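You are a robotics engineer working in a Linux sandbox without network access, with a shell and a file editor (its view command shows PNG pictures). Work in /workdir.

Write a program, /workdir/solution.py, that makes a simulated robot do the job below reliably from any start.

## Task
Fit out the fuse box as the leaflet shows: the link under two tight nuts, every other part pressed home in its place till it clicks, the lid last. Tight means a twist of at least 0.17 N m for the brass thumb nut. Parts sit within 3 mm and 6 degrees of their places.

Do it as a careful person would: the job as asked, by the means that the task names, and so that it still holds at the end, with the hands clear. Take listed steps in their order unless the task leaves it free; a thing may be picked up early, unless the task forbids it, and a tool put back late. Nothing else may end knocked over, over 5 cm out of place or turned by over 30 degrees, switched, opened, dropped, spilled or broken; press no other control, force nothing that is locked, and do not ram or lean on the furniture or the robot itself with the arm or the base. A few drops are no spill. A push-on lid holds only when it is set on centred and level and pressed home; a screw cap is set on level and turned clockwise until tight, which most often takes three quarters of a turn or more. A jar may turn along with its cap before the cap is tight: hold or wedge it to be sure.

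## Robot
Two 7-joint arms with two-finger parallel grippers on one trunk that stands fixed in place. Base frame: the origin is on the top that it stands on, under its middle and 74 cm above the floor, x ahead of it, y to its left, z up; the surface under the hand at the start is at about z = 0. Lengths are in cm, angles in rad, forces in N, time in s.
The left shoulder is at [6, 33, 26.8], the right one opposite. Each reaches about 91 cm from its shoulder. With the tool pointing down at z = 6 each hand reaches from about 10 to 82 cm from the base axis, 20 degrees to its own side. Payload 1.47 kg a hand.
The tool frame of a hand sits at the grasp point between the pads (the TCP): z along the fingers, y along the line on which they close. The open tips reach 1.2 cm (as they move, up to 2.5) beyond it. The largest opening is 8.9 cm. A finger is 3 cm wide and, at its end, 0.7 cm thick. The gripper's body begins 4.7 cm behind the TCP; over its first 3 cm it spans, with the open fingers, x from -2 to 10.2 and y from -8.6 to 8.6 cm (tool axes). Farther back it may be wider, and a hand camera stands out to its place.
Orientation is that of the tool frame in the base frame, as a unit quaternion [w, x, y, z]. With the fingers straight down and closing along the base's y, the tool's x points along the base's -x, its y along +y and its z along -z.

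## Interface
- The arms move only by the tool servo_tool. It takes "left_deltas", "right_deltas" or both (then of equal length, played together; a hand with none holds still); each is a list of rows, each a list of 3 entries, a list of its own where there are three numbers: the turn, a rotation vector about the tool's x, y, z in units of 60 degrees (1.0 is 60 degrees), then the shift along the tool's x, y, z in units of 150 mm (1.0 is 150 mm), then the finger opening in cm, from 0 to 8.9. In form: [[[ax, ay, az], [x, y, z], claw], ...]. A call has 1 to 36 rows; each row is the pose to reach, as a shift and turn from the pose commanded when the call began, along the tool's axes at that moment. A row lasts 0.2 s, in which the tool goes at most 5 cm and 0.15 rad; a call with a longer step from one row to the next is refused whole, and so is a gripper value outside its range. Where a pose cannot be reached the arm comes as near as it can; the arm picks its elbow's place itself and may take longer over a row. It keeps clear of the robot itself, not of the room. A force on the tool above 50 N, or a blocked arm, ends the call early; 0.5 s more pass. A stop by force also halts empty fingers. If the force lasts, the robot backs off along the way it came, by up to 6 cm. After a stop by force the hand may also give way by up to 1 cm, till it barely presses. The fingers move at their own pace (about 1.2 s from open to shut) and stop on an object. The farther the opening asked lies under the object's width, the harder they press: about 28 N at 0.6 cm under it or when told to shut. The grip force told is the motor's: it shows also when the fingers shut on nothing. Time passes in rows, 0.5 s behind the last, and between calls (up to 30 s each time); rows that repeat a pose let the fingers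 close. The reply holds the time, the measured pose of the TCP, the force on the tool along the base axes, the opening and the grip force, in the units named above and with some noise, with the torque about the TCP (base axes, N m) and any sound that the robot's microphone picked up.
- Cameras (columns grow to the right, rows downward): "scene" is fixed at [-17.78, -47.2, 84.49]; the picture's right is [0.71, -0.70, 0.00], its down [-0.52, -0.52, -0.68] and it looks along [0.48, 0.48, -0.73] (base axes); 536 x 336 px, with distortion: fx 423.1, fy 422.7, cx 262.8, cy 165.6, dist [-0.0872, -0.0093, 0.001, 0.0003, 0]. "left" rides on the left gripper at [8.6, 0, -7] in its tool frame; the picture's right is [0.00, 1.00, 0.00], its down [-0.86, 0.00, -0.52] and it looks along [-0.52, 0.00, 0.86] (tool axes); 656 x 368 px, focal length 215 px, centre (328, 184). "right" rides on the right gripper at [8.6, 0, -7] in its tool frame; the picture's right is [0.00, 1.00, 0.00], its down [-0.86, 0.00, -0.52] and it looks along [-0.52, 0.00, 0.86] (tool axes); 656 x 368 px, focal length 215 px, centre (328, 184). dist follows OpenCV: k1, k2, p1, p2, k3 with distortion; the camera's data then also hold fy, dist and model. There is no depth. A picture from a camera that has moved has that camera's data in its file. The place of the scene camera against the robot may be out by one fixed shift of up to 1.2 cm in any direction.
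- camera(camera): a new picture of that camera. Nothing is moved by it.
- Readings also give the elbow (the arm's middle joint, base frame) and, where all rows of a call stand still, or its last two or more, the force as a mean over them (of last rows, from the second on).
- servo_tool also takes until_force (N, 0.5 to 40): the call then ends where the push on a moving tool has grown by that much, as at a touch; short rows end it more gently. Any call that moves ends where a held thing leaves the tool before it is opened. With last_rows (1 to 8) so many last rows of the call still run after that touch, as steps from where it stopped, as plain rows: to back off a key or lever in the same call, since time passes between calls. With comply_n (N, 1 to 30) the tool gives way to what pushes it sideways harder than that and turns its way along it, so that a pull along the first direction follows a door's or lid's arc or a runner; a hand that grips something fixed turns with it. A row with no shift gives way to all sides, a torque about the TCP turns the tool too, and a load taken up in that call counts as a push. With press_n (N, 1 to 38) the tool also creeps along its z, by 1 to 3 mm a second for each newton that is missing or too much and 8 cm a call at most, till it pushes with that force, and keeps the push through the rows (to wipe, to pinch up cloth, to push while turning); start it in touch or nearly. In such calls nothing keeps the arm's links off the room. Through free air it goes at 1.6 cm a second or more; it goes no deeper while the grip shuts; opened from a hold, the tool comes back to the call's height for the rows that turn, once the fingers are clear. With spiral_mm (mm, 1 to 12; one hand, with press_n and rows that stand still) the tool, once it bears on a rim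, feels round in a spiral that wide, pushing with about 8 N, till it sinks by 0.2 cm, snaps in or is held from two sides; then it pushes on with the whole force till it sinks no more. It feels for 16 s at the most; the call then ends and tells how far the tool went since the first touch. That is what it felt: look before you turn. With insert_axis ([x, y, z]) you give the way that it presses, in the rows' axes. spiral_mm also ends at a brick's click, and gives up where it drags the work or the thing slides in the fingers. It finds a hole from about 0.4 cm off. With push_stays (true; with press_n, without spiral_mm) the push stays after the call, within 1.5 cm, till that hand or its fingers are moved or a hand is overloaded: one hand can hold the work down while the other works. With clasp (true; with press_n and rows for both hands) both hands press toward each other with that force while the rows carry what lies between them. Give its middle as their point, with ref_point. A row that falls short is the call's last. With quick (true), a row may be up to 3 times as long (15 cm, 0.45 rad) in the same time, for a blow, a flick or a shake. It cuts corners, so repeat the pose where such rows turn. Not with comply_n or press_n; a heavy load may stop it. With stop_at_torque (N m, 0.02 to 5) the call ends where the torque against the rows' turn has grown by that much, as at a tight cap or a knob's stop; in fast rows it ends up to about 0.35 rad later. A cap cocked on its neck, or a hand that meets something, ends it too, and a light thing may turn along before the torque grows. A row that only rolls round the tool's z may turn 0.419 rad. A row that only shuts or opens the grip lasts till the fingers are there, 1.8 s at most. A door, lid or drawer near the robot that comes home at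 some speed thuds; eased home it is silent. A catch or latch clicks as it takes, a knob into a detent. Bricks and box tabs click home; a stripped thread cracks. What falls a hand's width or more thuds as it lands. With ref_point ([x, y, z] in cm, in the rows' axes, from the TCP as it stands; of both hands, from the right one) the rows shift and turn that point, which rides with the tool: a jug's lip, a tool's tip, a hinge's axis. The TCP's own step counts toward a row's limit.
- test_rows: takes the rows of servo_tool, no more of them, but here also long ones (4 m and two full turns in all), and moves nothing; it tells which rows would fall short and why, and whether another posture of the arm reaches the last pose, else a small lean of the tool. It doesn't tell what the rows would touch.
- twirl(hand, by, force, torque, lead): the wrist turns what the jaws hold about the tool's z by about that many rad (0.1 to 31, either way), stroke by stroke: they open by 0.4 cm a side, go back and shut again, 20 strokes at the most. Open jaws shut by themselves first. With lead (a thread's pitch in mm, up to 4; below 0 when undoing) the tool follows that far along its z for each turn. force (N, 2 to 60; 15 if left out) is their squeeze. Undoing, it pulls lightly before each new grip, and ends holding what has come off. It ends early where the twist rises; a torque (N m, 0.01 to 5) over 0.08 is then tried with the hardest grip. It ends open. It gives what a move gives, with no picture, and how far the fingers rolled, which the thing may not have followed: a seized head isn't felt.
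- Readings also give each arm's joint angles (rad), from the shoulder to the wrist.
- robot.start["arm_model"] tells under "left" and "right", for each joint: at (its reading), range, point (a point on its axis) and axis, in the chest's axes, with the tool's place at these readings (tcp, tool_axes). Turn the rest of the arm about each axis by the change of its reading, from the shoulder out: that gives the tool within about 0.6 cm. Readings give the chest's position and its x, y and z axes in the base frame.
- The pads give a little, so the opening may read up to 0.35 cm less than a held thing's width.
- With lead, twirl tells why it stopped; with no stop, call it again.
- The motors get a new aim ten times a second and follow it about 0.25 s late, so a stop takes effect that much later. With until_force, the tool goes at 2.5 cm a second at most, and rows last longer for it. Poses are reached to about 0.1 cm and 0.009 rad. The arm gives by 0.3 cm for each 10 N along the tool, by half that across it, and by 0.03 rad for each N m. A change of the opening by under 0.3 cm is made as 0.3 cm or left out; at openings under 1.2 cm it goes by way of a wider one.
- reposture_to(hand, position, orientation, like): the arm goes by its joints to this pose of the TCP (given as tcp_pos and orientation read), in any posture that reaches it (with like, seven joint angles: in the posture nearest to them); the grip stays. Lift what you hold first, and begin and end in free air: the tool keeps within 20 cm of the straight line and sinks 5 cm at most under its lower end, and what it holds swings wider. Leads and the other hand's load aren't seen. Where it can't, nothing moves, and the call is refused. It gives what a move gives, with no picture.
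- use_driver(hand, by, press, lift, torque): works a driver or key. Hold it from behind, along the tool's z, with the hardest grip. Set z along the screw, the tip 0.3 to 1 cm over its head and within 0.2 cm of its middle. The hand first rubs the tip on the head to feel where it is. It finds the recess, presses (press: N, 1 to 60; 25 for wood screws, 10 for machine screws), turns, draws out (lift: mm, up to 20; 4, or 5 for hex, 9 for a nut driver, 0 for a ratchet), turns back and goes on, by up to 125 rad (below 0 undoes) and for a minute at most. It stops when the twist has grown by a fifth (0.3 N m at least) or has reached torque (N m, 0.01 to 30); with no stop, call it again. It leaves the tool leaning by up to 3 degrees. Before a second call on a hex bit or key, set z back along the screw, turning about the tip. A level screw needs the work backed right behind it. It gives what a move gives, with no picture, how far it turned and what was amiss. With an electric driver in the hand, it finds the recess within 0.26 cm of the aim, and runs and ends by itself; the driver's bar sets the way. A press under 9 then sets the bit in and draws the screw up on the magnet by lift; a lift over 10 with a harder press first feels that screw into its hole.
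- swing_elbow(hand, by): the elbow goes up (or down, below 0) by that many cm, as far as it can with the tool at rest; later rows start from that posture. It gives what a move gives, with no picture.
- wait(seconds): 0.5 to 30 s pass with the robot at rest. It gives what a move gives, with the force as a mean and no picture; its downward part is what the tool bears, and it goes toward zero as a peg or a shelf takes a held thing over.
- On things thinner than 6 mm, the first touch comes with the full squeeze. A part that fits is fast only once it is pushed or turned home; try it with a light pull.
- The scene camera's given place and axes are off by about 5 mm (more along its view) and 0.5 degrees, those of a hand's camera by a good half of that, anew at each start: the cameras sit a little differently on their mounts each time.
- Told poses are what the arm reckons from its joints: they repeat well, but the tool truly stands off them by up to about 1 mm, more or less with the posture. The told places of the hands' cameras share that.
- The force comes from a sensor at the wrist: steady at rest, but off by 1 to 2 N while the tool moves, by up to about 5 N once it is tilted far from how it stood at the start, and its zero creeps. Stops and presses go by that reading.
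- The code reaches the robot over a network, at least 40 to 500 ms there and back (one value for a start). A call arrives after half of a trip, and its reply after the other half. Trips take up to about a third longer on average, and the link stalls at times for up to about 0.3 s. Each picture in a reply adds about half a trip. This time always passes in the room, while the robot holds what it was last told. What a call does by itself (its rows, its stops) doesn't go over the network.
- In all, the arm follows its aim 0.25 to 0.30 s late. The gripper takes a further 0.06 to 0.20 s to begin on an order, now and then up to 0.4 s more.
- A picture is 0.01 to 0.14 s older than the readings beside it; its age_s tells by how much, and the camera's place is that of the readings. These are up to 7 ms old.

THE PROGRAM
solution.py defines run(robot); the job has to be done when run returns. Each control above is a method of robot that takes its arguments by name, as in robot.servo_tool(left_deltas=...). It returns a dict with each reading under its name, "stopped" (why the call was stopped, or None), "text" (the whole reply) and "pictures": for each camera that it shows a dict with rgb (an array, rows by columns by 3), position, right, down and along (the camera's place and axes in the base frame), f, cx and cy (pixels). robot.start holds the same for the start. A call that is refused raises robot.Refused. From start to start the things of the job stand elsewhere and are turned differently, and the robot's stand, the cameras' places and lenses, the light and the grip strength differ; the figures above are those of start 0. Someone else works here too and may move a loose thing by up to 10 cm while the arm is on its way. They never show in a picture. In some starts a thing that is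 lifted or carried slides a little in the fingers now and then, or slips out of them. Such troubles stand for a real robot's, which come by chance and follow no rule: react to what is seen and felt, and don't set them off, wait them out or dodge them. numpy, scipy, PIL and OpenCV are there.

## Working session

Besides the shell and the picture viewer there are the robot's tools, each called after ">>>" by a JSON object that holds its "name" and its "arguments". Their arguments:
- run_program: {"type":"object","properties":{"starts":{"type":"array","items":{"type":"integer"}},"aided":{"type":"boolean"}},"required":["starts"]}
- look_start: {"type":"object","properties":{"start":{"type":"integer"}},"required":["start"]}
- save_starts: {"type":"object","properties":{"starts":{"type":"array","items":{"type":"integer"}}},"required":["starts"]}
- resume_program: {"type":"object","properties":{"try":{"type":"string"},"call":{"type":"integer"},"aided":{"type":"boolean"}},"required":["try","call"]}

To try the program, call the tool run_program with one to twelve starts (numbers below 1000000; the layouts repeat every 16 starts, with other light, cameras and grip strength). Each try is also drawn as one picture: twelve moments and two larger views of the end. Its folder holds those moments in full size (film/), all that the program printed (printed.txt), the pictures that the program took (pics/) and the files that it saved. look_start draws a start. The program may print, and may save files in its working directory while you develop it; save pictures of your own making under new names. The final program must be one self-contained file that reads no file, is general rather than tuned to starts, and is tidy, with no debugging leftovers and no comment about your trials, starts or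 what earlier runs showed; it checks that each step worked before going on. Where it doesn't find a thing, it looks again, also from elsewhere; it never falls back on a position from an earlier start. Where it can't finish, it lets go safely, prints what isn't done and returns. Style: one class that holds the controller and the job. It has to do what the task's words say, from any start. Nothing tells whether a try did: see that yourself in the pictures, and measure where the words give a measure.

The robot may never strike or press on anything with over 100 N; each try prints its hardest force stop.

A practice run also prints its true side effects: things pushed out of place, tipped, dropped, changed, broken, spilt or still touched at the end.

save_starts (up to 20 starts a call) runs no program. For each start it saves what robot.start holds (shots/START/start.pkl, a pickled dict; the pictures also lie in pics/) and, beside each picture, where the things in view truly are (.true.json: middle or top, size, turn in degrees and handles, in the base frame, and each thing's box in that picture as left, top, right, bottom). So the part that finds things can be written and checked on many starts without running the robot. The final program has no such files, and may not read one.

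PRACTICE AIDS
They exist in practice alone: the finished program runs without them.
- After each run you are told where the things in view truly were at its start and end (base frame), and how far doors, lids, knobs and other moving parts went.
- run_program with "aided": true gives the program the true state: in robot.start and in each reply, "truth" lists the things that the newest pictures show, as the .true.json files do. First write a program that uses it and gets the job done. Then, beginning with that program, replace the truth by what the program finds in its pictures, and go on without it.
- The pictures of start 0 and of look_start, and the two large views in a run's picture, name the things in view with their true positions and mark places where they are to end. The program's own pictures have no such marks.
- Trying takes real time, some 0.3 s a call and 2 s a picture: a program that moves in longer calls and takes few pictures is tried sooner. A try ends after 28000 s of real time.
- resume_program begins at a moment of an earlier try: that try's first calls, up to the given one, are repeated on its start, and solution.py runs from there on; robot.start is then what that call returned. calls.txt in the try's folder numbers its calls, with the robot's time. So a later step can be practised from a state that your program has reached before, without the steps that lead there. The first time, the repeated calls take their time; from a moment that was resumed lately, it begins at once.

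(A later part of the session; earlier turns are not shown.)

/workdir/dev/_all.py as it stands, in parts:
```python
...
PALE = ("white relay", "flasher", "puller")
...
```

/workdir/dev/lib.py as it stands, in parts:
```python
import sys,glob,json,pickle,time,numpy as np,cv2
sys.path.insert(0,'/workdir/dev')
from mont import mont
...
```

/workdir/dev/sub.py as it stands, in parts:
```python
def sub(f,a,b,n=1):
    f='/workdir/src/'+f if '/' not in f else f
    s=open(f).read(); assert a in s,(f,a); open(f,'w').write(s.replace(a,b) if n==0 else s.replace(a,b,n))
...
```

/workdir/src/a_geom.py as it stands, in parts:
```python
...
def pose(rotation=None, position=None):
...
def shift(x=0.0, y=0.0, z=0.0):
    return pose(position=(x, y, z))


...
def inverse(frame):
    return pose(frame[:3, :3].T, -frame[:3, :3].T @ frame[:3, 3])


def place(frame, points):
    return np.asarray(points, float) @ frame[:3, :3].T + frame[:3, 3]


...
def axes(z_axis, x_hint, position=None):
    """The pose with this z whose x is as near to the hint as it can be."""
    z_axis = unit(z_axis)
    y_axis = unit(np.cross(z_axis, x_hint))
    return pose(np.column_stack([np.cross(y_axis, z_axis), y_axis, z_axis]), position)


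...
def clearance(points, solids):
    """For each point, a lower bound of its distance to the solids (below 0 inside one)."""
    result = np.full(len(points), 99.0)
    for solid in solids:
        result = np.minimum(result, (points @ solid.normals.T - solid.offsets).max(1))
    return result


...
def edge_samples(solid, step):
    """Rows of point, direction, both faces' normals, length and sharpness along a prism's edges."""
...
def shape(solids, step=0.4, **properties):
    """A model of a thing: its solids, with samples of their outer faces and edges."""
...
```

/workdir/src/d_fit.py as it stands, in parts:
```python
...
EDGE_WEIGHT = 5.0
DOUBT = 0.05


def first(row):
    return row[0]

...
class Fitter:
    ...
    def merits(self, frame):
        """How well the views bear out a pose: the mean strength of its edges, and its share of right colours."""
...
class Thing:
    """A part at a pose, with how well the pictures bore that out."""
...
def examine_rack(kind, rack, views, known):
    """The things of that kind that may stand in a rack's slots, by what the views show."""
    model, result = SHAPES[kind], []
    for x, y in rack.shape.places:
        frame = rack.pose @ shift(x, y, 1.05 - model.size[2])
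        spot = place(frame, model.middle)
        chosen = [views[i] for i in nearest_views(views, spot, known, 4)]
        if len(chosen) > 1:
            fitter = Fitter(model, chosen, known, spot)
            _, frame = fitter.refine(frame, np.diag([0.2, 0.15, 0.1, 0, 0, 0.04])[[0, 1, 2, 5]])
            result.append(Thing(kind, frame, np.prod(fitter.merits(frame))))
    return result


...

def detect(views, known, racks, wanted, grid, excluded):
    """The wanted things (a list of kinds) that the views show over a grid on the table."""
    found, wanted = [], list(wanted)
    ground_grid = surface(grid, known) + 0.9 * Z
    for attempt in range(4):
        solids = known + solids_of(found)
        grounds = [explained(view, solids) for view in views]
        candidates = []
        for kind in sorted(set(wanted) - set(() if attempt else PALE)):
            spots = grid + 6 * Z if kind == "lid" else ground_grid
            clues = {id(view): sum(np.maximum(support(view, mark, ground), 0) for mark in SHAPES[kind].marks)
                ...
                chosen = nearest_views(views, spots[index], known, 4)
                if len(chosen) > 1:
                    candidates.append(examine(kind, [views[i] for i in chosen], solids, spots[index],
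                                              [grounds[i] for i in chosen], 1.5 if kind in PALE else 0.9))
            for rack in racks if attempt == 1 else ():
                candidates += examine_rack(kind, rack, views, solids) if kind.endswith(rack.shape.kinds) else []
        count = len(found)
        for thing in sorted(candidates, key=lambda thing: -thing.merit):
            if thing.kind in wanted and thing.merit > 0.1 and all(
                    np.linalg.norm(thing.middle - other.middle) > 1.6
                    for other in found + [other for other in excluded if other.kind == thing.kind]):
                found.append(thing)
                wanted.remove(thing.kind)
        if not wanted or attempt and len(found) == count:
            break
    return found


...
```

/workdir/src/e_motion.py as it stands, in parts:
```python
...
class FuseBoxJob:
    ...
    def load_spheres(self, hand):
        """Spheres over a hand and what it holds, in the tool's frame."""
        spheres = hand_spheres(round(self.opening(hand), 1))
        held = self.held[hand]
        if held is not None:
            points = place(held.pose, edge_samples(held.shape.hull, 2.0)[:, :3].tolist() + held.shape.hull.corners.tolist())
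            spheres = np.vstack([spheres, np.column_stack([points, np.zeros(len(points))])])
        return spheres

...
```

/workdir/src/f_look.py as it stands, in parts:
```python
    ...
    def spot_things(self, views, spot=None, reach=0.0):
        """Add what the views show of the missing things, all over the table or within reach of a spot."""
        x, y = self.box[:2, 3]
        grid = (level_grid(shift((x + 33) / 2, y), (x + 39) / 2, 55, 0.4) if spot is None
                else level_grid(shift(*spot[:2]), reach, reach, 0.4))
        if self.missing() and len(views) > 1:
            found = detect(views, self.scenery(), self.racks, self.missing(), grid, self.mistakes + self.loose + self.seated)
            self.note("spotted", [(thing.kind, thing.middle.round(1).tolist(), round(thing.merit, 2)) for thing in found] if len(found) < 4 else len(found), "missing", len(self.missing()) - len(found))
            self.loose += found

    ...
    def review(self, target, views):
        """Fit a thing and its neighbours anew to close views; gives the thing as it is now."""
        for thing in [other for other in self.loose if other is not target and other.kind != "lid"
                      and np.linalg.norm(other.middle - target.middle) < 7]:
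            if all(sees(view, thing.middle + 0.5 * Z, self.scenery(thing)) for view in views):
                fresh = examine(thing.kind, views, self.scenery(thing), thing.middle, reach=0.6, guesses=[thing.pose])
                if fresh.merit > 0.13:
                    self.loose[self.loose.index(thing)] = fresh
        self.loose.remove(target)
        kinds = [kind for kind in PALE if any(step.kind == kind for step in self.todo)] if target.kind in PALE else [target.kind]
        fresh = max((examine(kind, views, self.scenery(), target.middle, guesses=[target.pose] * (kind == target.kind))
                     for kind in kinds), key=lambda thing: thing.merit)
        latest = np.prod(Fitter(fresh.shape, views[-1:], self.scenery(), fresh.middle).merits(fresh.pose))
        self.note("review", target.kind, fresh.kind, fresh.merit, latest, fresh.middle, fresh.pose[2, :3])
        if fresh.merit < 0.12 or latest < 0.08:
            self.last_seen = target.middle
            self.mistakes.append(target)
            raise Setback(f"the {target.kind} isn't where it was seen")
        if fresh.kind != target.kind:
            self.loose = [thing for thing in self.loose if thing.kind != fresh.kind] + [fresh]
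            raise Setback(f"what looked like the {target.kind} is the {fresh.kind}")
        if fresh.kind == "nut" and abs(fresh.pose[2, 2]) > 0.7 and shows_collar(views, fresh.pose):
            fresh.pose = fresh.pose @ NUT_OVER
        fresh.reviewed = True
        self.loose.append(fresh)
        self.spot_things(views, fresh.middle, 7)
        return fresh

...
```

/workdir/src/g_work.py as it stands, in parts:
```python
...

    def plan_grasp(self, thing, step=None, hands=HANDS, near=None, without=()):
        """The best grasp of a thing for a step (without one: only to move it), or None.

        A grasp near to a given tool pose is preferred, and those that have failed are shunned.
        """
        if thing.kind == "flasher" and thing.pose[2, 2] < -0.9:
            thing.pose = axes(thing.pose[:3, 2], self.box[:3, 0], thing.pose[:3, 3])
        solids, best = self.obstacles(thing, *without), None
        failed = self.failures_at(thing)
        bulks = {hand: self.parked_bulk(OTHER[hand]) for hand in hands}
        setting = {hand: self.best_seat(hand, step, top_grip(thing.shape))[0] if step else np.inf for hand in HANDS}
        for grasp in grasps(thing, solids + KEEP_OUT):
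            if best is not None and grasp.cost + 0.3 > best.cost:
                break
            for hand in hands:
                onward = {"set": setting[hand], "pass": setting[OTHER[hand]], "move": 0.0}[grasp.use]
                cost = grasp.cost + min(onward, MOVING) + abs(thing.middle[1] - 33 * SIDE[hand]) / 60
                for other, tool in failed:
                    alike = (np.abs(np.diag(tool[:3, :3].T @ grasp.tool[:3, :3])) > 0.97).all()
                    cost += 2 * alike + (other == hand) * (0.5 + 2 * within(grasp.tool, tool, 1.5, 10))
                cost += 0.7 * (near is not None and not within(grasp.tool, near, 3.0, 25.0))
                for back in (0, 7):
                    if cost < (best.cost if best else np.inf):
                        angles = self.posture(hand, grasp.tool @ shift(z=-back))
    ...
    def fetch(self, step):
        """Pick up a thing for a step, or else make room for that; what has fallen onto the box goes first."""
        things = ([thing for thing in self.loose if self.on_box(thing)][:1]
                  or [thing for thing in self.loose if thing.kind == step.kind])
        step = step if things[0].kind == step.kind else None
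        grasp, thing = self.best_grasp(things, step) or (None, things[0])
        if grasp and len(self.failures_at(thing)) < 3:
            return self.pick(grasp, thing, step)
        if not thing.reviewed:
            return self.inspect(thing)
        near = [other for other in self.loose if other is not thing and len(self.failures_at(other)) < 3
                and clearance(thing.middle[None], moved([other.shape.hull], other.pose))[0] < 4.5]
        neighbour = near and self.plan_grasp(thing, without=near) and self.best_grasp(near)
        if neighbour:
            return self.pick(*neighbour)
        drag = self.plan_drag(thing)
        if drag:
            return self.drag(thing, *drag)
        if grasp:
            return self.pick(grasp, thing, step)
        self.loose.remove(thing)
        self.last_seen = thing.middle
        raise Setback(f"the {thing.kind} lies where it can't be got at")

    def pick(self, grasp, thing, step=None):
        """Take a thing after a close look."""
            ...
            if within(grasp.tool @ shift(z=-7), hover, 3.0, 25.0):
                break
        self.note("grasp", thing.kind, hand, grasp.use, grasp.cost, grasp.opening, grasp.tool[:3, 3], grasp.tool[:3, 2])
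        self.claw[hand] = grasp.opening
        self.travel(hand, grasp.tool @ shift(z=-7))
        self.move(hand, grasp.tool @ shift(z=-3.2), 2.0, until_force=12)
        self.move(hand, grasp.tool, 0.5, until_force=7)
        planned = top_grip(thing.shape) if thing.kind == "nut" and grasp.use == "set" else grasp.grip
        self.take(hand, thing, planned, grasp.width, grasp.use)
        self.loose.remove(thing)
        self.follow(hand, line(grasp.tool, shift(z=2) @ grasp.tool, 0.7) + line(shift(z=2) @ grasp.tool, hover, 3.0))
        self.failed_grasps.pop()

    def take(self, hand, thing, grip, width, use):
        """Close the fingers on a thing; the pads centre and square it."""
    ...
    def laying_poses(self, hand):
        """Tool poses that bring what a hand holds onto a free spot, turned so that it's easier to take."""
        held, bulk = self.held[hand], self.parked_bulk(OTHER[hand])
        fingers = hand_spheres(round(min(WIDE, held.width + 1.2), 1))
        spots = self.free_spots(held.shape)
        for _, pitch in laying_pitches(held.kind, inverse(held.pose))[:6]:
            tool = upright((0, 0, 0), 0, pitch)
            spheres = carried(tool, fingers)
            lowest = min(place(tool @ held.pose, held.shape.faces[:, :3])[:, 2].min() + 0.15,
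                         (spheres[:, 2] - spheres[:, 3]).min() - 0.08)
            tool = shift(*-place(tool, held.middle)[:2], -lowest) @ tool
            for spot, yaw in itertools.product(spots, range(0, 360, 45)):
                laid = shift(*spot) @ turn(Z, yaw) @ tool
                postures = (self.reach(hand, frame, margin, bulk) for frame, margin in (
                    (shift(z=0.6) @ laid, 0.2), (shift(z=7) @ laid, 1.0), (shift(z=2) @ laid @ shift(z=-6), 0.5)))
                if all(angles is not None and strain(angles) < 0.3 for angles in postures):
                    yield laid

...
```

```bash
cd /workdir && cat dev/sub.py && cat > /tmp/e1.py <<'EOF'
import sys; sys.path.insert(0,'/workdir/dev')
from sub import *
sub('f_look.py','''        if fresh.merit < 0.12 or latest < 0.08:
''','''        if min(fresh.merit, 1.4 * latest) < (FAINT if fresh.kind in PALE else CLEAR):
''')
sub('f_look.py','''                if fresh.merit > 0.13:
''','''                if fresh.merit > CLEAR:
''')
sub('d_fit.py','''DOUBT = 0.05
''','''DOUBT = 0.05
# Merits of a fit: above CLEAR a thing is surely there; pale things on pale ground may get no more than FAINT.
CLEAR = 0.12
FAINT = 0.06
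''')
sub('d_fit.py','''            result.append(Thing(kind, frame, np.prod(fitter.merits(frame))))
    return result
''','''            result.append(Thing(kind, frame, (1.5 if kind in PALE else 1.0) * np.prod(fitter.merits(frame))))
    return result
''')
sub('d_fit.py','''def detect(views, known, racks, wanted, grid, excluded):
    """The wanted things (a list of kinds) that the views show over a grid on the table."""
''','''def detect(views, known, racks, wanted, grid, placed, mistakes):
    """The wanted things (a list of kinds) that the views show over a grid, besides those placed and earlier mistakes."""
''')
sub('d_fit.py','''            if thing.kind in wanted and thing.merit > 0.1 and all(
                    np.linalg.norm(thing.middle - other.middle) > 1.6
                    for other in found + [other for other in excluded if other.kind == thing.kind]):
''','''            taken = (found + [other for other in placed if other.kind == thing.kind or thing.kind in PALE]
                     + [other for other in mistakes if other.kind == thing.kind])
            if thing.kind in wanted and thing.merit > 0.1 and all(
                    np.linalg.norm(thing.middle - other.middle) > 1.6 for other in taken):
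''')
sub('f_look.py','grid, self.mistakes + self.loose + self.seated)','grid, self.loose + self.seated, self.mistakes)')
sub('g_work.py','''        self.take(hand, thing, planned, grasp.width, grasp.use)
        self.loose.remove(thing)
''','''        self.loose.remove(thing)
        self.last_seen = thing.middle
        self.mistakes += [thing] * int(thing.merit < CLEAR)
        self.take(hand, thing, planned, grasp.width, grasp.use)
''')
sub('e_motion.py','''            points = place(held.pose, edge_samples(held.shape.hull, 2.0)[:, :3].tolist() + held.shape.hull.corners.tolist())
''','''            points = place(held.pose, np.vstack([held.shape.corners, held.shape.edges[::4, :3]]))
''')
sub('g_work.py','''                    (shift(z=0.6) @ laid, 0.2), (shift''','''                    (shift(z=1.2) @ laid, 0.1), (shift''')
sub('g_work.py','''        if thing.kind == "flasher" and thing.pose[2, 2] < -0.9:
            thing.pose = axes(thing.pose[:3, 2], self.box[:3, 0], thing.pose[:3, 3])
''','''        pins_hidden = thing.kind == "flasher" and thing.pose[2, 2] < -0.8
        if pins_hidden and self.in_rack(thing):
            thing.pose, pins_hidden = axes(thing.pose[:3, 2], self.racks[1].pose[:3, 0], thing.pose[:3, 3]), False
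''')
sub('g_work.py','''            for hand in hands:
                onward =''','''            for hand in () if pins_hidden and grasp.use == "set" else hands:
                onward =''')
sub('g_work.py','''    def plan_grasp(self''','''    def in_rack(self, thing):
        return any(clearance(place(inverse(rack.pose), thing.middle)[None] * (1, 1, 0), [rack.shape.hull])[0] < 0
                   for rack in self.racks)

    def plan_grasp(self''')
EOF
./py /tmp/e1.py && grep -n "detect(" dev/*.py | head; ./mk dev/x_dev.py dev/x_run.py; cat dev/x_exp.py | head -40
```

```text
def sub(f,a,b,n=1):
    f='/workdir/src/'+f if '/' not in f else f
    s=open(f).read(); assert a in s,(f,a); open(f,'w').write(s.replace(a,b) if n==0 else s.replace(a,b,n))
def cut(f,a,b,new):
    f='/workdir/src/'+f if '/' not in f else f
    s=open(f).read(); i=s.index(a); k=s.index(b,i) if b else len(s); open(f,'w').write(s[:i]+new+s[k:])
dev/_all.py:964:def detect(views, known, racks, wanted, grid, excluded):
dev/_all.py:1523:            found = detect(views, self.scenery(), self.racks, self.missing(), grid, self.mistakes + self.loose + self.seated)
dev/survey_test.py:12:    F=detect(vs,known,ALL,grid); T={(t['name'],tuple(t['centre'])):t for t in truth(s)+[t for t,_ in D['close']]}
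2241 solution.py
def run(robot):
    import pickle
    j=dev_job(robot); j.box=shift(80,0); j.fixtures=[]
    out=[]
    def rows(hand,path,claw):
        back=inverse(j.commanded(hand))
        return [[(rotation_vector(back@f)/np.radians(60)).tolist(),(place(back,f[:3,3])/15).tolist(),float(claw)] for f in path]
    j.park('right')
    hand='left'; base=np.array([0,0,0.])
    first=True
    for claw in (4.0,):
      j.grip(hand,claw)
      for az in (-20,0,30,55,80):
        d=turn(Z,az)[:3,0]
        for pitch,cam in ((36,0),(24,0),(0,0),(0,90),(36,180)):
            T=lambda r,z: shift(*(base+r*d+z*Z))@turn(Z,az)@turn(Y,pitch)@DOWN@turn(Z,180+cam)@shift(z=-tip_reach(claw))
            try: j.travel(hand,T(22,12))
            except Setback as e: print('no',az,pitch,cam,e); continue
            for z in (1.2,2.5,4,7):
                path=[T(19,z)]+[T(r,z) for r in np.arange(16,4,-0.4)]
                t=robot.test_rows(left_deltas=rows(hand,path,claw))
                if first: print({k:str(v)[:900] for k,v in t.items() if k in('text','stopped')},list(t)); first=False
                out.append((claw,az,pitch,cam,z,path,t['text']))
    pickle.dump(out,open('probe.pkl','wb'))
```

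```bash
cd /workdir && cat sb; ls runs | tail -30; for d in runs/02[58]_* runs/031_*; do echo $d; grep -B2 "has left" $d/log.txt | cut -c1-150; done 2>/dev/null | head -150
```

```text
#!/usr/bin/env bash
# ./sb RUN : setbacks of all starts
for d in runs/$1_start*; do echo "== $d $(tail -1 $d/log.txt | cut -d']' -f1)"; grep -e SETBACK -e Error -e ' drag ' $d/log.txt | sed 's/SETBACK //; s/ t[0-9]*\]/]/; s/  */ /g' | cut -c1-${W:-90} | head -${N:-22}; done
016_start0
017_start0
018_start0
019_start0
020_start0
021_start0
022_start0
023_start0
024_start0
025_start0
026_start17
026_start18
027_start33
027_start34
027_start36
027_start41
027_start43
027_start44
028_start51
028_start53
028_start54
028_start55
029_start0
030_start0
031_start56
031_start58
031_start61
031_start62
031_start63
031_start67
runs/025_start0
[419 t944] closed 2.88 [-0.1  0.   0.2] 27.60
[420 t944] STOPPED servo_tool stopped in row 5 (right hand): the held thing left the tool; the commanded pose is now the measured one
[420 t946] SETBACK the blue fuse has left the right hand
--
[485 t1093] closed 0.92 [0.3 0.1 0.7] 27.50
[489 t1100] STOPPED reposture_to stopped (right hand): the held thing left the tool; the commanded pose is now the measured one
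[489 t1104] SETBACK the orange fuse has left the right hand
--
[535 t1222] closed 0.92 [0.  0.3 0.5] 28.00
[539 t1229] STOPPED reposture_to stopped (right hand): the held thing left the tool; the commanded pose is now the measured one
[539 t1231] SETBACK the orange fuse has left the right hand
--
[925 t2178] closed 2.88 [0.7 0.4 0.3] 27.80
[930 t2192] STOPPED servo_tool stopped in row 3 (right hand): the held thing left the tool; the commanded pose is now the measured one
[930 t2193] SETBACK the blue fuse has left the right hand
runs/028_start51
runs/028_start53
[611 t1451] closed 2.88 [1.  0.5 0.3] 27.10
[614 t1456] STOPPED servo_tool stopped in row 3 (right hand): the held thing left the tool; the commanded pose is now the measured one
[614 t1457] SETBACK the green fuse has left the right hand
runs/028_start54
[554 t1334] closed 2.93 [-1.9 -1.  -0.5] 28.00
[556 t1336] STOPPED reposture_to stopped (left hand): the held thing left the tool; the commanded pose is now the measured one
[556 t1339] SETBACK the red fuse has left the left hand
--
[812 t1815] closed 2.89 [0.4 0.9 0.8] 27.90
[815 t1818] STOPPED reposture_to stopped (right hand): the held thing left the tool; the commanded pose is now the measured one
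[815 t1824] SETBACK the orange fuse has left the right hand
runs/028_start55
runs/031_start56
runs/031_start58
runs/031_start61
runs/031_start62
runs/031_start63
runs/031_start67
```

>>> {"name": "run_program", "arguments": {"starts": [65,66,68,73,74,75,76,78], "aided": true}}

```text
start 65: the program ran to its end; ended at 2458 s after 1158 calls; force stops 0; side effects: none; picture: runs/032_start65/film.png
truly, at the start (base frame, cm): copper link middle [3.9, 19.7, 0.8], turned -163.0 degrees; brass thumb nut middle [19.7, 41.0, 0.8], turned 87.0 degrees; brass thumb nut middle [20.0, 30.6, 0.8], turned -83.0 degrees; brown relay middle [32.5, -5.5, 2.0], turned -90.0 degrees; white relay middle [24.0, 21.8, 1.6], turned 70.0 degrees; round flasher middle [4.8, -17.6, 1.4], turned 14.0 degrees; black relay middle [37.8, 8.8, 1.4], turned -41.0 degrees; purple relay middle [30.3, -36.7, 1.4], turned -45.0 degrees; red fuse middle [2.6, -9.0, 0.5], turned 88.0 degrees; yellow fuse middle [6.4, -23.4, 0.5], turned 78.0 degrees; green fuse middle [28.4, -10.5, 0.5], turned -34.0 degrees; blue fuse middle [48.2, -34.1, 0.5], turned -98.0 degrees; orange fuse middle [13.9, -0.4, 0.5], turned 118.0 degrees; green fuse middle [19.2, -32.5, 0.5], turned 136.0 degrees; orange fuse middle [42.7, -24.5, 0.5], turned -71.0 degrees; yellow fuse middle [11.4, -9.4, 0.5], turned 131.0 degrees
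truly, at the end (base frame, cm): copper link middle [22.9, 0.7, 5.4], turned 90.0 degrees; brass thumb nut middle [20.4, 0.6, 5.6], turned 135.0 degrees; brass thumb nut middle [25.4, 0.6, 5.6], turned 87.0 degrees; brown relay middle [29.8, 16.0, 4.4], turned 90.0 degrees; white relay middle [29.8, 12.0, 4.4], turned -90.0 degrees; round flasher middle [29.7, 8.0, 4.5], turned -90.0 degrees; black relay middle [29.8, 4.0, 4.4], turned -90.0 degrees; purple relay middle [29.7, 0.0, 4.4], turned 90.0 degrees; red fuse middle [20.5, 7.2, 4.1], turned -90.0 degrees; yellow fuse middle [20.5, 9.6, 4.1], turned -90.0 degrees; green fuse middle [25.3, 12.0, 4.1], turned -90.0 degrees; blue fuse middle [25.3, 9.6, 4.1], turned 90.0 degrees; orange fuse middle [20.5, 14.4, 4.1], turned -90.0 degrees; green fuse middle [20.5, 16.8, 4.1], turned -90.0 degrees; orange fuse middle [25.3, 7.2, 4.1], turned 90.0 degrees; blue fuse middle [20.5, 4.8, 4.1], turned -90.0 degrees
All is fitted.

start 66: the program ran to its end; ended at 1406 s after 2819 calls; force stops 0; side effects: none; picture: runs/032_start66/film.png
truly, at the start (base frame, cm): copper link middle [41.3, 33.7, 0.8], turned -180.0 degrees; brass thumb nut middle [29.8, 28.8, 0.8], turned 61.0 degrees; brass thumb nut middle [24.8, 56.4, 0.8], turned -26.0 degrees; brown relay middle [41.3, 0.9, 2.2], turned 103.0 degrees; white relay middle [40.1, 25.3, 2.2], turned 88.0 degrees; round flasher middle [36.9, -34.4, 1.4], turned -93.0 degrees; black relay middle [50.2, 0.1, 1.4], turned -65.0 degrees; purple relay middle [20.3, -8.9, 1.4], turned -140.0 degrees; red fuse middle [17.0, -20.7, 0.5], turned 34.0 degrees; yellow fuse middle [50.3, -7.9, 0.5], turned 89.0 degrees; green fuse middle [35.7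, -25.5, 0.5], turned -140.0 degrees; blue fuse middle [13.4, 2.6, 0.5], turned -84.0 degrees; orange fuse middle [47.9, -36.4, 0.5], turned -92.0 degrees; green fuse middle [48.6, 14.5, 0.5], turned -23.0 degrees; orange fuse middle [21.2, 4.5, 0.5], turned -56.0 degrees; yellow fuse middle [50.0, -13.4, 0.5], turned 74.0 degrees
truly, at the end (base frame, cm): copper link middle [32.9, 5.7, 5.4], turned -90.0 degrees; brass thumb nut middle [30.4, 5.6, 5.6], turned 132.0 degrees; brass thumb nut middle [35.4, 5.6, 5.6], turned 130.0 degrees; brown relay middle [39.8, 21.0, 4.4], turned -90.0 degrees; white relay middle [23.1, 37.5, 1.9], turned -148.0 degrees; round flasher middle [36.9, -34.4, 1.4], turned -93.0 degrees; black relay middle [50.2, 0.1, 1.4], turned -65.0 degrees; purple relay middle [20.3, -8.9, 1.4], turned -140.0 degrees; red fuse middle [17.0, -20.7, 0.5], turned 34.0 degrees; yellow fuse middle [50.3, -7.9, 0.5], turned 89.0 degrees; green fuse middle [35.7, -25.5, 0.5], turned -140.0 degrees; blue fuse middle [13.4, 2.6, 0.5], turned -84.0 degrees; orange fuse middle [47.9, -36.4, 0.5], turned -92.0 degrees; green fuse middle [48.6, 14.5, 0.5], turned -23.0 degrees; orange fuse middle [21.2, 4.5, 0.5], turned -56.0 degrees; yellow fuse middle [50.0, -13.4, 0.5], turned 74.0 degrees
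Not done: white relay, flasher, black relay, purple relay, red fuse, yellow fuse, green fuse, blue fuse, orange fuse, puller, green fuse, orange fuse, yellow fuse, red fuse, blue fuse, lid.

start 68: the program ran to its end; ended at 3504 s after 1481 calls; force stops 0; side effects: none; picture: runs/032_start68/film.png
truly, at the start (base frame, cm): copper link middle [14.1, -0.7, 0.8], turned -172.0 degrees; brass thumb nut middle [45.7, -1.8, 0.8], turned -125.0 degrees; brass thumb nut middle [17.8, -17.7, 0.8], turned 28.0 degrees; brown relay middle [7.2, -47.8, 1.4], turned -2.0 degrees; white relay middle [39.0, -61.1, 1.4], turned 53.0 degrees; round flasher middle [58.8, -59.2, 1.4], turned -64.0 degrees; black relay middle [39.1, -41.4, 1.4], turned 167.0 degrees; purple relay middle [48.4, -13.7, 1.4], turned 21.0 degrees; red fuse middle [20.4, -58.2, 0.5], turned -171.0 degrees; yellow fuse middle [33.0, -64.8, 0.5], turned 122.0 degrees; green fuse middle [31.4, -54.0, 0.5], turned -35.0 degrees; blue fuse middle [35.6, -29.0, 1.3], turned -174.0 degrees; orange fuse middle [26.9, -31.2, 0.5], turned 177.0 degrees; green fuse middle [47.2, -24.7, 0.5], turned 114.0 degrees; orange fuse middle [16.1, -37.5, 0.5], turned -142.0 degrees; yellow fuse middle [51.8, -41.7, 0.5], turned -95.0 degrees
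truly, at the end (base frame, cm): copper link middle [32.9, -24.3, 5.4], turned -90.0 degrees; brass thumb nut middle [35.4, -24.4, 5.6], turned -1.0 degrees; brass thumb nut middle [30.4, -24.4, 5.6], turned 69.0 degrees; brown relay middle [39.8, -9.0, 4.4], turned 90.0 degrees; white relay middle [39.8, -13.0, 4.4], turned 90.0 degrees; round flasher middle [39.7, -17.0, 4.5], turned 90.0 degrees; black relay middle [39.8, -21.0, 4.4], turned 90.0 degrees; purple relay middle [39.7, -25.0, 4.4], turned 90.0 degrees; yellow fuse middle [30.5, -15.4, 4.1], turned -90.0 degrees; green fuse middle [30.5, -8.2, 4.1], turned -90.0 degrees; blue fuse middle [30.5, -20.2, 4.1], turned -90.0 degrees; orange fuse middle [35.2, -17.8, 4.1], turned -90.0 degrees; green fuse middle [35.3, -13.0, 4.1], turned -90.0 degrees; orange fuse middle [30.5, -10.6, 4.1], turned -90.0 degrees; yellow fuse middle [35.3, -10.6, 4.1], turned -90.0 degrees; red fuse middle [30.5, -17.8, 4.1], turned 90.0 degrees
All is fitted.

start 73: the program ran to its end; ended at 2214 s after 1101 calls; force stops 0; side effects: none; picture: runs/032_start73/film.png
truly, at the start (base frame, cm): copper link middle [27.4, 53.5, 0.8], turned 110.0 degrees; brass thumb nut middle [18.6, 29.7, 0.8], turned 28.0 degrees; brass thumb nut middle [16.7, 19.8, 0.8], turned 75.0 degrees; brown relay middle [39.2, -20.6, 1.4], turned 93.0 degrees; white relay middle [53.9, -19.3, 1.4], turned -65.0 degrees; round flasher middle [46.7, 2.5, 1.4], turned 52.0 degrees; black relay middle [48.1, 17.2, 1.4], turned 81.0 degrees; purple relay middle [42.4, -5.8, 1.8], turned -90.0 degrees; red fuse middle [35.4, -4.1, 1.3], turned -100.0 degrees; yellow fuse middle [36.9, -9.5, 0.5], turned 136.0 degrees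; green fuse middle [31.4, -8.2, 0.5], turned 95.0 degrees; blue fuse middle [56.7, -27.0, 0.5], turned 50.0 degrees; orange fuse middle [8.2, -12.0, 0.5], turned 96.0 degrees; green fuse middle [17.9, 0.6, 0.5], turned 70.0 degrees; orange fuse middle [24.9, -33.6, 0.5], turned 118.0 degrees; yellow fuse middle [40.2, -36.4, 0.5], turned 84.0 degrees
truly, at the end (base frame, cm): copper link middle [33.0, 0.5, 5.4], turned -91.0 degrees; brass thumb nut middle [30.4, 0.6, 5.6], turned -76.0 degrees; brass thumb nut middle [35.4, 0.6, 5.6], turned 102.0 degrees; brown relay middle [39.8, 16.0, 4.4], turned 90.0 degrees; white relay middle [39.8, 12.0, 4.4], turned 90.0 degrees; round flasher middle [39.7, 8.0, 4.5], turned -90.0 degrees; black relay middle [39.8, 4.0, 4.4], turned -90.0 degrees; purple relay middle [39.8, 0.0, 4.4], turned 90.0 degrees; red fuse middle [30.5, 7.2, 4.1], turned -90.0 degrees; yellow fuse middle [30.5, 9.6, 4.1], turned -90.0 degrees; green fuse middle [30.5, 16.8, 4.1], turned -90.0 degrees; blue fuse middle [35.3, 9.6, 4.1], turned -90.0 degrees; orange fuse middle [30.5, 14.4, 4.1], turned -90.0 degrees; green fuse middle [35.3, 12.0, 4.1], turned -90.0 degrees; orange fuse middle [35.3, 7.2, 4.1], turned -90.0 degrees; blue fuse middle [30.5, 4.8, 4.1], turned -90.0 degrees
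All is fitted.

start 74: the program ran to its end; ended at 2177 s after 985 calls; force stops 1, the hardest at 50 N; side effects: none; picture: runs/032_start74/film.png
truly, at the start (base frame, cm): copper link middle [19.5, 24.8, 0.8], turned 60.0 degrees; brass thumb nut middle [46.2, 26.1, 0.8], turned 113.0 degrees; brown relay middle [26.1, -28.7, 1.4], turned 84.0 degrees; white relay middle [58.0, -21.6, 1.4], turned 156.0 degrees; round flasher middle [43.9, -24.7, 2.7], turned -90.0 degrees; black relay middle [12.0, -1.9, 1.4], turned -44.0 degrees; purple relay middle [48.8, -32.6, 1.4], turned 138.0 degrees; red fuse middle [33.2, 0.0, 1.1], turned -90.0 degrees; yellow fuse middle [50.7, -12.2, 0.5], turned 160.0 degrees; green fuse middle [40.6, -33.1, 0.5], turned 53.0 degrees; blue fuse middle [50.2, -21.5, 0.5], turned -84.0 degrees; orange fuse middle [14.7, -20.9, 0.5], turned 51.0 degrees; green fuse middle [18.7, -12.5, 0.5], turned -114.0 degrees; orange fuse middle [50.3, 2.0, 0.5], turned -112.0 degrees; yellow fuse middle [31.4, -27.2, 0.5], turned -174.0 degrees; red fuse middle [38.2, -22.4, 0.5], turned 40.0 degrees
truly, at the end (base frame, cm): copper link middle [32.9, 5.7, 5.4], turned 90.0 degrees; brass thumb nut middle [30.4, 5.6, 5.6], turned 160.0 degrees; brass thumb nut middle [35.4, 5.6, 5.6], turned -142.0 degrees; brown relay middle [39.8, 21.0, 4.4], turned -90.0 degrees; white relay middle [39.8, 17.0, 4.4], turned 90.0 degrees; round flasher middle [39.7, 13.0, 4.5], turned 89.0 degrees; black relay middle [39.8, 9.0, 4.4], turned -90.0 degrees; purple relay middle [39.8, 5.0, 4.4], turned 90.0 degrees; red fuse middle [30.5, 12.2, 4.1], turned -90.0 degrees; yellow fuse middle [35.3, 19.4, 4.1], turned -90.0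 degrees; green fuse middle [35.3, 17.0, 4.1], turned -90.0 degrees; blue fuse middle [35.3, 14.6, 4.1], turned -90.0 degrees; orange fuse middle [30.5, 19.4, 4.1], turned -90.0 degrees; green fuse middle [30.5, 21.8, 4.1], turned -90.0 degrees; orange fuse middle [35.3, 12.2, 4.1], turned -90.0 degrees; yellow fuse middle [30.5, 14.6, 4.1], turned -90.0 degrees
All is fitted.

start 75: the program ran to its end; ended at 2239 s after 1114 calls; force stops 0; side effects: none; picture: runs/032_start75/film.png
truly, at the start (base frame, cm): copper link middle [26.0, 16.0, 0.8], turned 62.0 degrees; brass thumb nut middle [8.9, 23.9, 0.8], turned 76.0 degrees; brass thumb nut middle [19.4, 37.3, 0.8], turned -61.0 degrees; brown relay middle [48.0, -16.3, 1.4], turned -158.0 degrees; white relay middle [25.9, -17.7, 1.4], turned -99.0 degrees; round flasher middle [43.4, -50.2, 1.4], turned 71.0 degrees; black relay middle [17.7, -28.5, 1.4], turned 59.0 degrees; purple relay middle [19.5, -10.4, 1.4], turned -52.0 degrees; red fuse middle [16.7, -21.5, 0.5], turned -53.0 degrees; yellow fuse middle [13.1, -8.4, 0.5], turned 150.0 degrees; green fuse middle [16.3, 5.1, 0.5], turned 112.0 degrees; blue fuse middle [51.5, -34.6, 0.5], turned -6.0 degrees; orange fuse middle [10.4, -20.8, 0.5], turned 116.0 degrees; green fuse middle [33.1, -16.7, 0.5], turned -90.0 degrees; orange fuse middle [38.5, -18.5, 0.5], turned -61.0 degrees; yellow fuse middle [44.9, -0.4, 1.0], turned 0.0 degrees
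truly, at the end (base frame, cm): copper link middle [33.0, -9.5, 5.4], turned 90.0 degrees; brass thumb nut middle [35.4, -9.4, 5.6], turned -122.0 degrees; brass thumb nut middle [30.4, -9.4, 5.6], turned -43.0 degrees; brown relay middle [39.8, 6.0, 4.4], turned 90.0 degrees; white relay middle [39.8, 2.0, 4.4], turned 90.0 degrees; round flasher middle [39.7, -2.0, 4.5], turned 89.0 degrees; black relay middle [39.7, -6.0, 4.4], turned 90.0 degrees; purple relay middle [39.8, -10.0, 4.4], turned -90.0 degrees; green fuse middle [30.5, 6.8, 4.1], turned -90.0 degrees; blue fuse middle [35.3, -0.4, 4.1], turned -90.0 degrees; orange fuse middle [30.5, 4.4, 4.1], turned -90.0 degrees; orange fuse middle [35.3, -2.8, 4.1], turned -90.0 degrees; yellow fuse middle [30.5, -0.4, 4.1], turned -90.0 degrees; red fuse middle [30.5, -2.8, 4.1], turned -90.0 degrees; blue fuse middle [30.5, -5.2, 4.1], turned -90.0 degrees; fuse puller middle [35.3, -5.2, 4.5], turned 90.0 degrees
All is fitted.

start 76: the program ran to its end; ended at 2376 s after 1026 calls; force stops 4, the hardest at 63 N; side effects: none; picture: runs/032_start76/film.png
truly, at the start (base frame, cm): copper link middle [16.8, 11.4, 0.8], turned -2.0 degrees; brass thumb nut middle [33.1, 38.7, 0.8], turned 14.0 degrees; brass thumb nut middle [26.1, 47.2, 0.8], turned 57.0 degrees; brown relay middle [59.1, -25.0, 1.4], turned -138.0 degrees; white relay middle [52.8, -17.3, 1.4], turned 138.0 degrees; round flasher middle [36.5, -4.2, 1.4], turned 40.0 degrees; black relay middle [47.7, 0.8, 1.4], turned 88.0 degrees; purple relay middle [35.5, -28.3, 1.4], turned 91.0 degrees; red fuse middle [15.1, -14.4, 0.5], turned -147.0 degrees; yellow fuse middle [15.3, -6.1, 0.5], turned -140.0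 degrees; green fuse middle [31.5, -1.9, 0.5], turned 42.0 degrees; blue fuse middle [48.5, -31.2, 0.5], turned -70.0 degrees; orange fuse middle [12.3, 1.7, 0.5], turned 132.0 degrees; green fuse middle [38.0, -20.4, 0.5], turned -60.0 degrees; orange fuse middle [20.0, -29.9, 0.5], turned 64.0 degrees; yellow fuse middle [15.0, 19.0, 0.5], turned 80.0 degrees
truly, at the end (base frame, cm): copper link middle [32.9, 5.7, 5.4], turned 90.0 degrees; brass thumb nut middle [35.4, 5.6, 5.6], turned 40.0 degrees; brass thumb nut middle [30.4, 5.6, 5.6], turned 126.0 degrees; brown relay middle [39.7, 21.0, 4.4], turned 90.0 degrees; white relay middle [39.8, 17.0, 4.4], turned 90.0 degrees; round flasher middle [39.7, 13.0, 4.5], turned -90.0 degrees; black relay middle [39.8, 9.0, 4.4], turned -90.0 degrees; purple relay middle [39.7, 5.0, 4.4], turned 90.0 degrees; green fuse middle [35.3, 17.0, 4.1], turned -90.0 degrees; blue fuse middle [35.3, 14.6, 4.1], turned -90.0 degrees; orange fuse middle [35.3, 12.2, 4.1], turned -90.0 degrees; green fuse middle [30.5, 21.8, 4.1], turned -90.0 degrees; orange fuse middle [30.5, 19.4, 4.1], turned -90.0 degrees; yellow fuse middle [30.5, 14.6, 4.1], turned -90.0 degrees; red fuse middle [30.5, 12.2, 4.1], turned -90.0 degrees; blue fuse middle [30.5, 9.8, 4.1], turned 90.0 degrees
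All is fitted.

start 78: the program ran to its end; ended at 2351 s after 1065 calls; force stops 1, the hardest at 50 N; side effects: none; picture: runs/032_start78/film.png
truly, at the start (base frame, cm): copper link middle [21.2, 51.5, 0.8], turned -149.0 degrees; brass thumb nut middle [48.2, 20.6, 0.8], turned 4.0 degrees; brass thumb nut middle [19.9, 16.8, 0.8], turned -56.0 degrees; brown relay middle [46.6, 7.4, 1.4], turned 73.0 degrees; white relay middle [14.7, -22.9, 1.4], turned -18.0 degrees; round flasher middle [40.1, -7.8, 1.4], turned -21.0 degrees; black relay middle [54.4, -15.4, 1.4], turned 155.0 degrees; purple relay middle [15.4, -13.6, 1.4], turned -11.0 degrees; red fuse middle [20.0, -6.3, 0.5], turned -159.0 degrees; yellow fuse middle [25.4, -1.6, 0.5], turned 93.0 degrees; green fuse middle [50.9, -6.1, 0.5], turned -136.0 degrees; blue fuse middle [26.1, 9.5, 1.3], turned -177.0 degrees; orange fuse middle [31.1, -29.2, 0.5], turned -133.0 degrees; green fuse middle [29.5, -2.9, 0.5], turned -32.0 degrees; orange fuse middle [20.8, -28.4, 0.5], turned -43.0 degrees; yellow fuse middle [15.4, 9.1, 0.5], turned 144.0 degrees
truly, at the end (base frame, cm): copper link middle [32.9, 5.6, 5.4], turned -90.0 degrees; brass thumb nut middle [35.4, 5.6, 5.6], turned 93.0 degrees; brass thumb nut middle [30.4, 5.6, 5.6], turned -153.0 degrees; brown relay middle [39.8, 21.0, 4.4], turned -90.0 degrees; white relay middle [39.7, 17.0, 4.4], turned 90.0 degrees; round flasher middle [39.7, 13.0, 4.5], turned 92.0 degrees; black relay middle [39.8, 9.0, 4.4], turned 90.0 degrees; purple relay middle [39.8, 5.0, 4.4], turned -90.0 degrees; red fuse middle [30.5, 12.2, 4.1], turned -90.0 degrees; yellow fuse middle [30.5, 14.6, 4.1], turned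 -90.0 degrees; green fuse middle [35.3, 17.0, 4.1], turned -90.0 degrees; blue fuse middle [30.5, 9.8, 4.1], turned -90.0 degrees; orange fuse middle [35.3, 12.2, 4.1], turned -90.0 degrees; green fuse middle [30.5, 21.8, 4.1], turned -90.0 degrees; orange fuse middle [30.5, 19.4, 4.1], turned -90.0 degrees; blue fuse middle [35.2, 14.6, 4.1], turned -90.0 degrees
All is fitted.
```

```bash
cd /workdir && ./sb 032; grep -h -B3 -A3 "STOPPED.*force" runs/032_start7[468]/log.txt | cut -c1-220
```

```text
== runs/032_start65 [1145 t2443
[1116] the lid isn't where it was seen
== runs/032_start66 [326 t876
[326] there is no free spot for the white relay
[326] there is no free spot for the white relay
[326] there is no free spot for the white relay
[326] there is no free spot for the white relay
[326] there is no free spot for the white relay
[326] there is no free spot for the white relay
[326] there is no free spot for the white relay
[326] there is no free spot for the white relay
[326] there is no free spot for the white relay
[326] there is no free spot for the white relay
[326] there is no free spot for the white relay
[326] there is no free spot for the white relay
[326] there is no free spot for the white relay
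[326] there is no free spot for the white relay
[326] there is no free spot for the white relay
[326] there is no free spot for the white relay
[326] there is no free spot for the white relay
[326] there is no free spot for the white relay
[326] there is no free spot for the white relay
[326] there is no free spot for the white relay
[326] there is no free spot for the white relay
[326] there is no free spot for the white relay
== runs/032_start68 [1475 t3490
[872] the red fuse isn't between the pads of the right hand
[898] no red fuse is to be seen
[932] the red fuse has left the right hand
[1005] drag blue fuse [ 35.59 -28.96 1.14] right [-1.5 -2.6 0. ] [ 0. 0. -1.]
[1029] drag blue fuse [ 35.52 -29.37 1.12] right [-1.25 -2.17 0. ] [ 0. 0. -1.]
[1051] drag blue fuse [ 35.44 -30.15 0.86] right [ 0.65 -2.41 0. ] [ 0. 0. -1.]
[1073] drag blue fuse [ 35.46 -30.2 0.79] right [ 0.65 -2.41 0. ] [ 0. 0. -1.]
[1096] the right hand can't grip the blue fuse
[1096] drag blue fuse [ 35.45 -30.26 0.91] right [-1.25 -2.17 0. ] [ 0. 0. -1.]
[1117] drag blue fuse [ 35.46 -30.28 0.85] right [-1.25 -2.17 0. ] [ 0. 0. -1.]
[1140] the right hand can't grip the blue fuse
[1140] drag blue fuse [ 35.46 -30.27 0.91] right [-1.25 -2.17 0. ] [ 0. 0. -1.]
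[1161] drag blue fuse [ 35.45 -30.3 0.77] right [-1.25 -2.17 0. ] [ 0. 0. -1.]
[1184] the right hand can't grip the blue fuse
[1184] drag blue fuse [ 35.46 -30.33 0.89] right [-1.25 -2.17 0. ] [ 0. 0. -1.]
[1206] the right hand can't grip the blue fuse
[1206] drag blue fuse [ 35.47 -30.32 0.9 ] right [-1.25 -2.17 0. ] [ 0. 0. -1.]
[1228] the right hand can't grip the blue fuse
[1228] drag blue fuse [ 35.48 -30.32 0.91] right [-1.25 -2.17 0. ] [ 0. 0. -1.]
[1249] the right hand can't grip the blue fuse
[1249] drag blue fuse [ 35.47 -30.36 0.89] right [-1.25 -2.17 0. ] [ 0. 0. -1.]
[1271] the right hand can't grip the blue fuse
== runs/032_start73 [1096 t2204
[905] drag red fuse [35.34 -4.06 1.27] right [-0.65 -2.41 0. ] [ 0. 0. -1.]
[929] drag red fuse [35.32 -5.15 0.89] right [ 0.65 -2.41 0. ] [ 0. 0. -1.]
[952] the right hand can't grip the red fuse
[952] drag red fuse [35.4 -5.3 0.91] right [-1.25 -2.17 0. ] [ 0. 0. -1.]
== runs/032_start74 [979 t2166
[546] the green fuse isn't where it was seen
[646] the orange fuse has left the left hand
[866] the left arm has stopped on its way
== runs/032_start75 [1106 t2228
[695] the right hand has met something
[707] the right hand has met something
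[952] drag red fuse [ 38.32 -14.43 1.15] right [-1.25 -2.17 0. ] [ 0. 0. -1.]
[975] the right hand can't grip the red fuse
[975] drag red fuse [ 38.14 -15.2 0.93] right [ 0.65 -2.41 0. ] [ 0. 0. -1.]
== runs/032_start76 [1020 t2364
[335] the right hand can't grip the flasher
[371] the right arm has stopped on its way
[373] the right arm has stopped on its way
[376] the right arm has stopped on its way
[378] the right arm has stopped on its way
[521] there is no clear way for the left arm
[765] drag green fuse [ 38.05 -20.39 0.43] right [-0. -7. 0.] [ 0. 0. -1.]
== runs/032_start78 [1058 t2340
[335] drag flasher [40.18 -7.81 1.42] right [-1.06 -1.06 0. ] [ 0. 0. -1.]
[928] drag blue fuse [26.09 9.47 1.26] left [-2.5 0. 0. ] [ 0.42 0. -0.91]
[951] the left hand can't grip the blue fuse
[951] drag blue fuse [25.24 9.49 0.94] left [-3.38 0.91 0. ] [ 0. 0. -1.]
[1030] the lid has left the left hand
[855 t1929] grasp red fuse left move 7.46 4.04 [33.47 -1.04  3.1 ] [ 0.16  0.13 -0.98]
[859 t1938] closed 2.89 [-0.4 -0.2 -0.1] 28.10
[863 t1945] aside red fuse [19.68 -6.9   0.64] [ 0.31  0.   -0.95] [0.21 2.15]
[866 t1948] STOPPED reposture_to stopped (left hand): the force on the tool passed its limit at 50 N (the readings are from after the stop); the commanded pose is now the measured one
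[866 t1950] SETBACK the left arm has stopped on its way
[874 t1970] review red fuse red fuse 0.37 0.29 [18.06 -6.9   0.43] [0. 1. 0.]
[874 t1970] grasp red fuse right pass 2.36 4.04 [17.18 -6.9   2.6 ] [-0. -0. -1.]
--
[365 t1036] grasp flasher right move 9.44 5.17 [36.91 -3.92  2.83] [ 0. -0. -1.]
[368 t1044] closed 4.00 [-1.  -0.7  0.5] 27.10
[369 t1046] REFUSED reposture_to it found no way there; nothing moved right [31.97749308100568, -23.972828681233604, 28.001018895776017]
[371 t1050] STOPPED reposture_to stopped (right hand): the force on the tool passed its limit at 63 N (the readings are from after the stop); the commanded pose is now the measured one
[371 t1052] SETBACK the right arm has stopped on its way
[373 t1053] STOPPED reposture_to stopped (right hand): the force on the tool passed its limit at 50 N (the readings are from after the stop); the commanded pose is now the measured one
[373 t1055] SETBACK the right arm has stopped on its way
[376 t1059] STOPPED reposture_to stopped (right hand): the force on the tool passed its limit at 55 N (the readings are from after the stop); the commanded pose is now the measured one
[376 t1060] SETBACK the right arm has stopped on its way
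[378 t1062] STOPPED reposture_to stopped (right hand): the force on the tool passed its limit at 50 N (the readings are from after the stop); the commanded pose is now the measured one
[378 t1064] SETBACK the right arm has stopped on its way
[383 t1073] aside flasher [33.98 30.98  1.24] [ 0.  0. -1.] [0.18 0.11]
[396 t1102] review flasher flasher 0.18 0.19 [33.71 33.    1.42] [0.8 0.6 0. ]
--
[917 t2051] pressed -0.15 True
[928 t2070] review blue fuse blue fuse 0.34 0.30 [26.09  9.47  1.26] [-0.08  0.99  0.09]
[928 t2070] drag blue fuse [26.09  9.47  1.26] left [-2.5  0.   0. ] [ 0.42  0.   -0.91]
[934 t2083] STOPPED servo_tool stopped in row 8 (left hand): the force on the tool passed its limit at 50 N (the readings are from after the stop); the commanded pose is now the measured one
[936 t2088] dragged [-2.6  -0.05 -0.16] [ 1.3 -0.7  0.1] None
[943 t2106] spotted [('blue fuse', [25.3, 9.5, 0.9], np.float64(0.33))] missing 0
[951 t2121] review blue fuse blue fuse 0.36 0.38 [25.24  9.49  0.94] [0.39 0.92 0.02]
```

```bash
cd /workdir && cat cl lg; W=200 ./lg 032 76 320 400; ./cl 032 76 364 384
```

```text
#!/usr/bin/env bash
# ./cl RUN START a b : calls in detail
cd /workdir; ./py dev/cl.py "$@"
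#!/usr/bin/env bash
# ./lg RUN START [from] [to] : condensed log
grep -v "lower 6\|closed\| press \|lower 5" runs/$1_start$2/log.txt | sed 's/reposture_to it found no way there; nothing moved//; s/\(\.[0-9]\)[0-9]\{4,\}/\1/g; s/  */ /g; s/; the commanded pose.*//' | awk -v a=${3:-0} -v b=${4:-99999} '{n=substr($1,2)+0; if(n>=a&&n<=b)print}' | uniq | cut -c1-${W:-150}
[320 t940] gate 0.45
[322 t945] pressed -0.13 True
[335 t970] review flasher flasher 0.22 0.24 [36.55 -4.27 1.42] [0.86 0.51 0. ]
[335 t970] SETBACK the right hand can't grip the flasher
[344 t992] review blue fuse blue fuse 0.39 0.36 [33.11 0.24 1.3 ] [ 0.07 1. -0.01]
[344 t992] grasp blue fuse left move 7.37 4.04 [33.29 0.13 3.68] [-0.07 -0. -1. ]
[353 t1012] aside blue fuse [16.32 8.97 0.45] [ 0. 0. -1.] [0.02 0.63]
[365 t1036] review flasher flasher 0.21 0.24 [36.54 -4.25 1.42] [ 0.9 0.43 -0. ]
[365 t1036] grasp flasher right move 9.44 5.17 [36.91 -3.92 2.83] [ 0. -0. -1.]
[369 t1046] REFUSED right [31.9, -23.9, 28.0]
[371 t1050] STOPPED reposture_to stopped (right hand): the force on the tool passed its limit at 63 N (the readings are from after the stop)
[371 t1052] SETBACK the right arm has stopped on its way
[373 t1053] STOPPED reposture_to stopped (right hand): the force on the tool passed its limit at 50 N (the readings are from after the stop)
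[373 t1055] SETBACK the right arm has stopped on its way
[376 t1059] STOPPED reposture_to stopped (right hand): the force on the tool passed its limit at 55 N (the readings are from after the stop)
[376 t1060] SETBACK the right arm has stopped on its way
[378 t1062] STOPPED reposture_to stopped (right hand): the force on the tool passed its limit at 50 N (the readings are from after the stop)
[378 t1064] SETBACK the right arm has stopped on its way
[383 t1073] aside flasher [33.98 30.98 1.24] [ 0. 0. -1.] [0.18 0.11]
[396 t1102] review flasher flasher 0.18 0.19 [33.71 33. 1.42] [0.8 0.6 0. ]
[396 t1102] grasp flasher left pass 1.06 4.01 [33.71 33.74 2.89] [ 0. -0. -1.]
364 servo r 1 [36.87 -3.89  9.85] [ 0. -0. -1.] q  op 5.19 F [-0.8 -0.9  0. ]   
366 servo r 2 until_force=12 [36.92 -3.92  6.02] [ 0. -0. -1.] q  op 5.19 F [-0.9 -0.8  0.3]   
367 servo r 7 until_force=7 [36.92 -3.95  2.75] [ 0. -0. -1.] q  op 5.19 F [-0.8 -0.9  0.1]   
368 servo r 2 [36.92 -3.94  2.79] [ 0. -0. -1.] q  op 4.0 F [-1.  -0.7  0.5]   
369 servo r 5 [36.87 -3.94  9.83] [ 0. -0. -1.] q  op 4.0 F [-0.9 -0.8 -0.1]   
370 servo r 4 [36.81  5.08 14.91] [ 0. -0. -1.] q  op 4.0 F [-1.  -1.2 -0.2]   
371 repos r 0 [33.4   7.88  8.73] [ 0.02 -0.03 -1.  ] q  op 4.07 F [-2.6 -2.3  2.8]  stopped (right hand): the forc 
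372 servo r 4 [33.51  7.84 12.71] [ 0.02 -0.02 -1.  ] q  op 4.07 F [-0.8 -0.7 -0.2]   
373 repos r 0 [34.66 12.77  6.55] [-0.   -0.01 -1.  ] q  op 4.0 F [-0.5 -0.8  0.1]  stopped (right hand): the forc 
374 servo r 5 [34.68 12.71 10.56] [-0.   -0.02 -1.  ] q  op 4.0 F [-1.1 -1.1 -0.2]   
375 servo r 2 [34.71 12.78 13.7 ] [-0.01 -0.02 -1.  ] q  op 4.0 F [-0.4 -0.7 -0.1]   
376 repos r 0 [38.08 14.19  8.6 ] [-0.01  0.01 -1.  ] q  op 4.0 F [ 0.  -2.2  2.1]  stopped (right hand): the forc 
377 servo r 5 [38.   14.35 12.59] [-0.01  0.01 -1.  ] q  op 4.0 F [-1.3 -0.8 -0.3]   
378 repos r 0 [41.25 18.59  8.61] [-0.02  0.   -1.  ] q  op 4.0 F [-0.4 -1.4  1.5]  stopped (right hand): the forc 
379 servo r 5 [41.13 18.66 12.67] [-0.02  0.   -1.  ] q  op 4.0 F [-0.9 -1.  -0.3]   
380 servo r 2 [41.08 18.75 15.71] [-0.02  0.   -1.  ] q  op 4.0 F [-1.1 -0.8  0. ]   
381 repos r 0 [34.46 32.99  9.61] [-0. -0. -1.] q  op 4.0 F [-1.2 -0.9 -0.2]   
382 servo r 3 [34.49 32.99  3.76] [ 0.  0. -1.] q  op 4.0 F [-0.8 -0.8  0.2]   
383 servo r 5 until_force=4 [34.48 32.96  2.61] [ 0.  0. -1.] q  op 4.0 F [-1.1 -0.8  0.1]   
384 servo r 2 [34.48 32.96  2.62] [ 0.  0. -1.] q  op 5.19 F [-1.1 -0.7  0.5]   
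```

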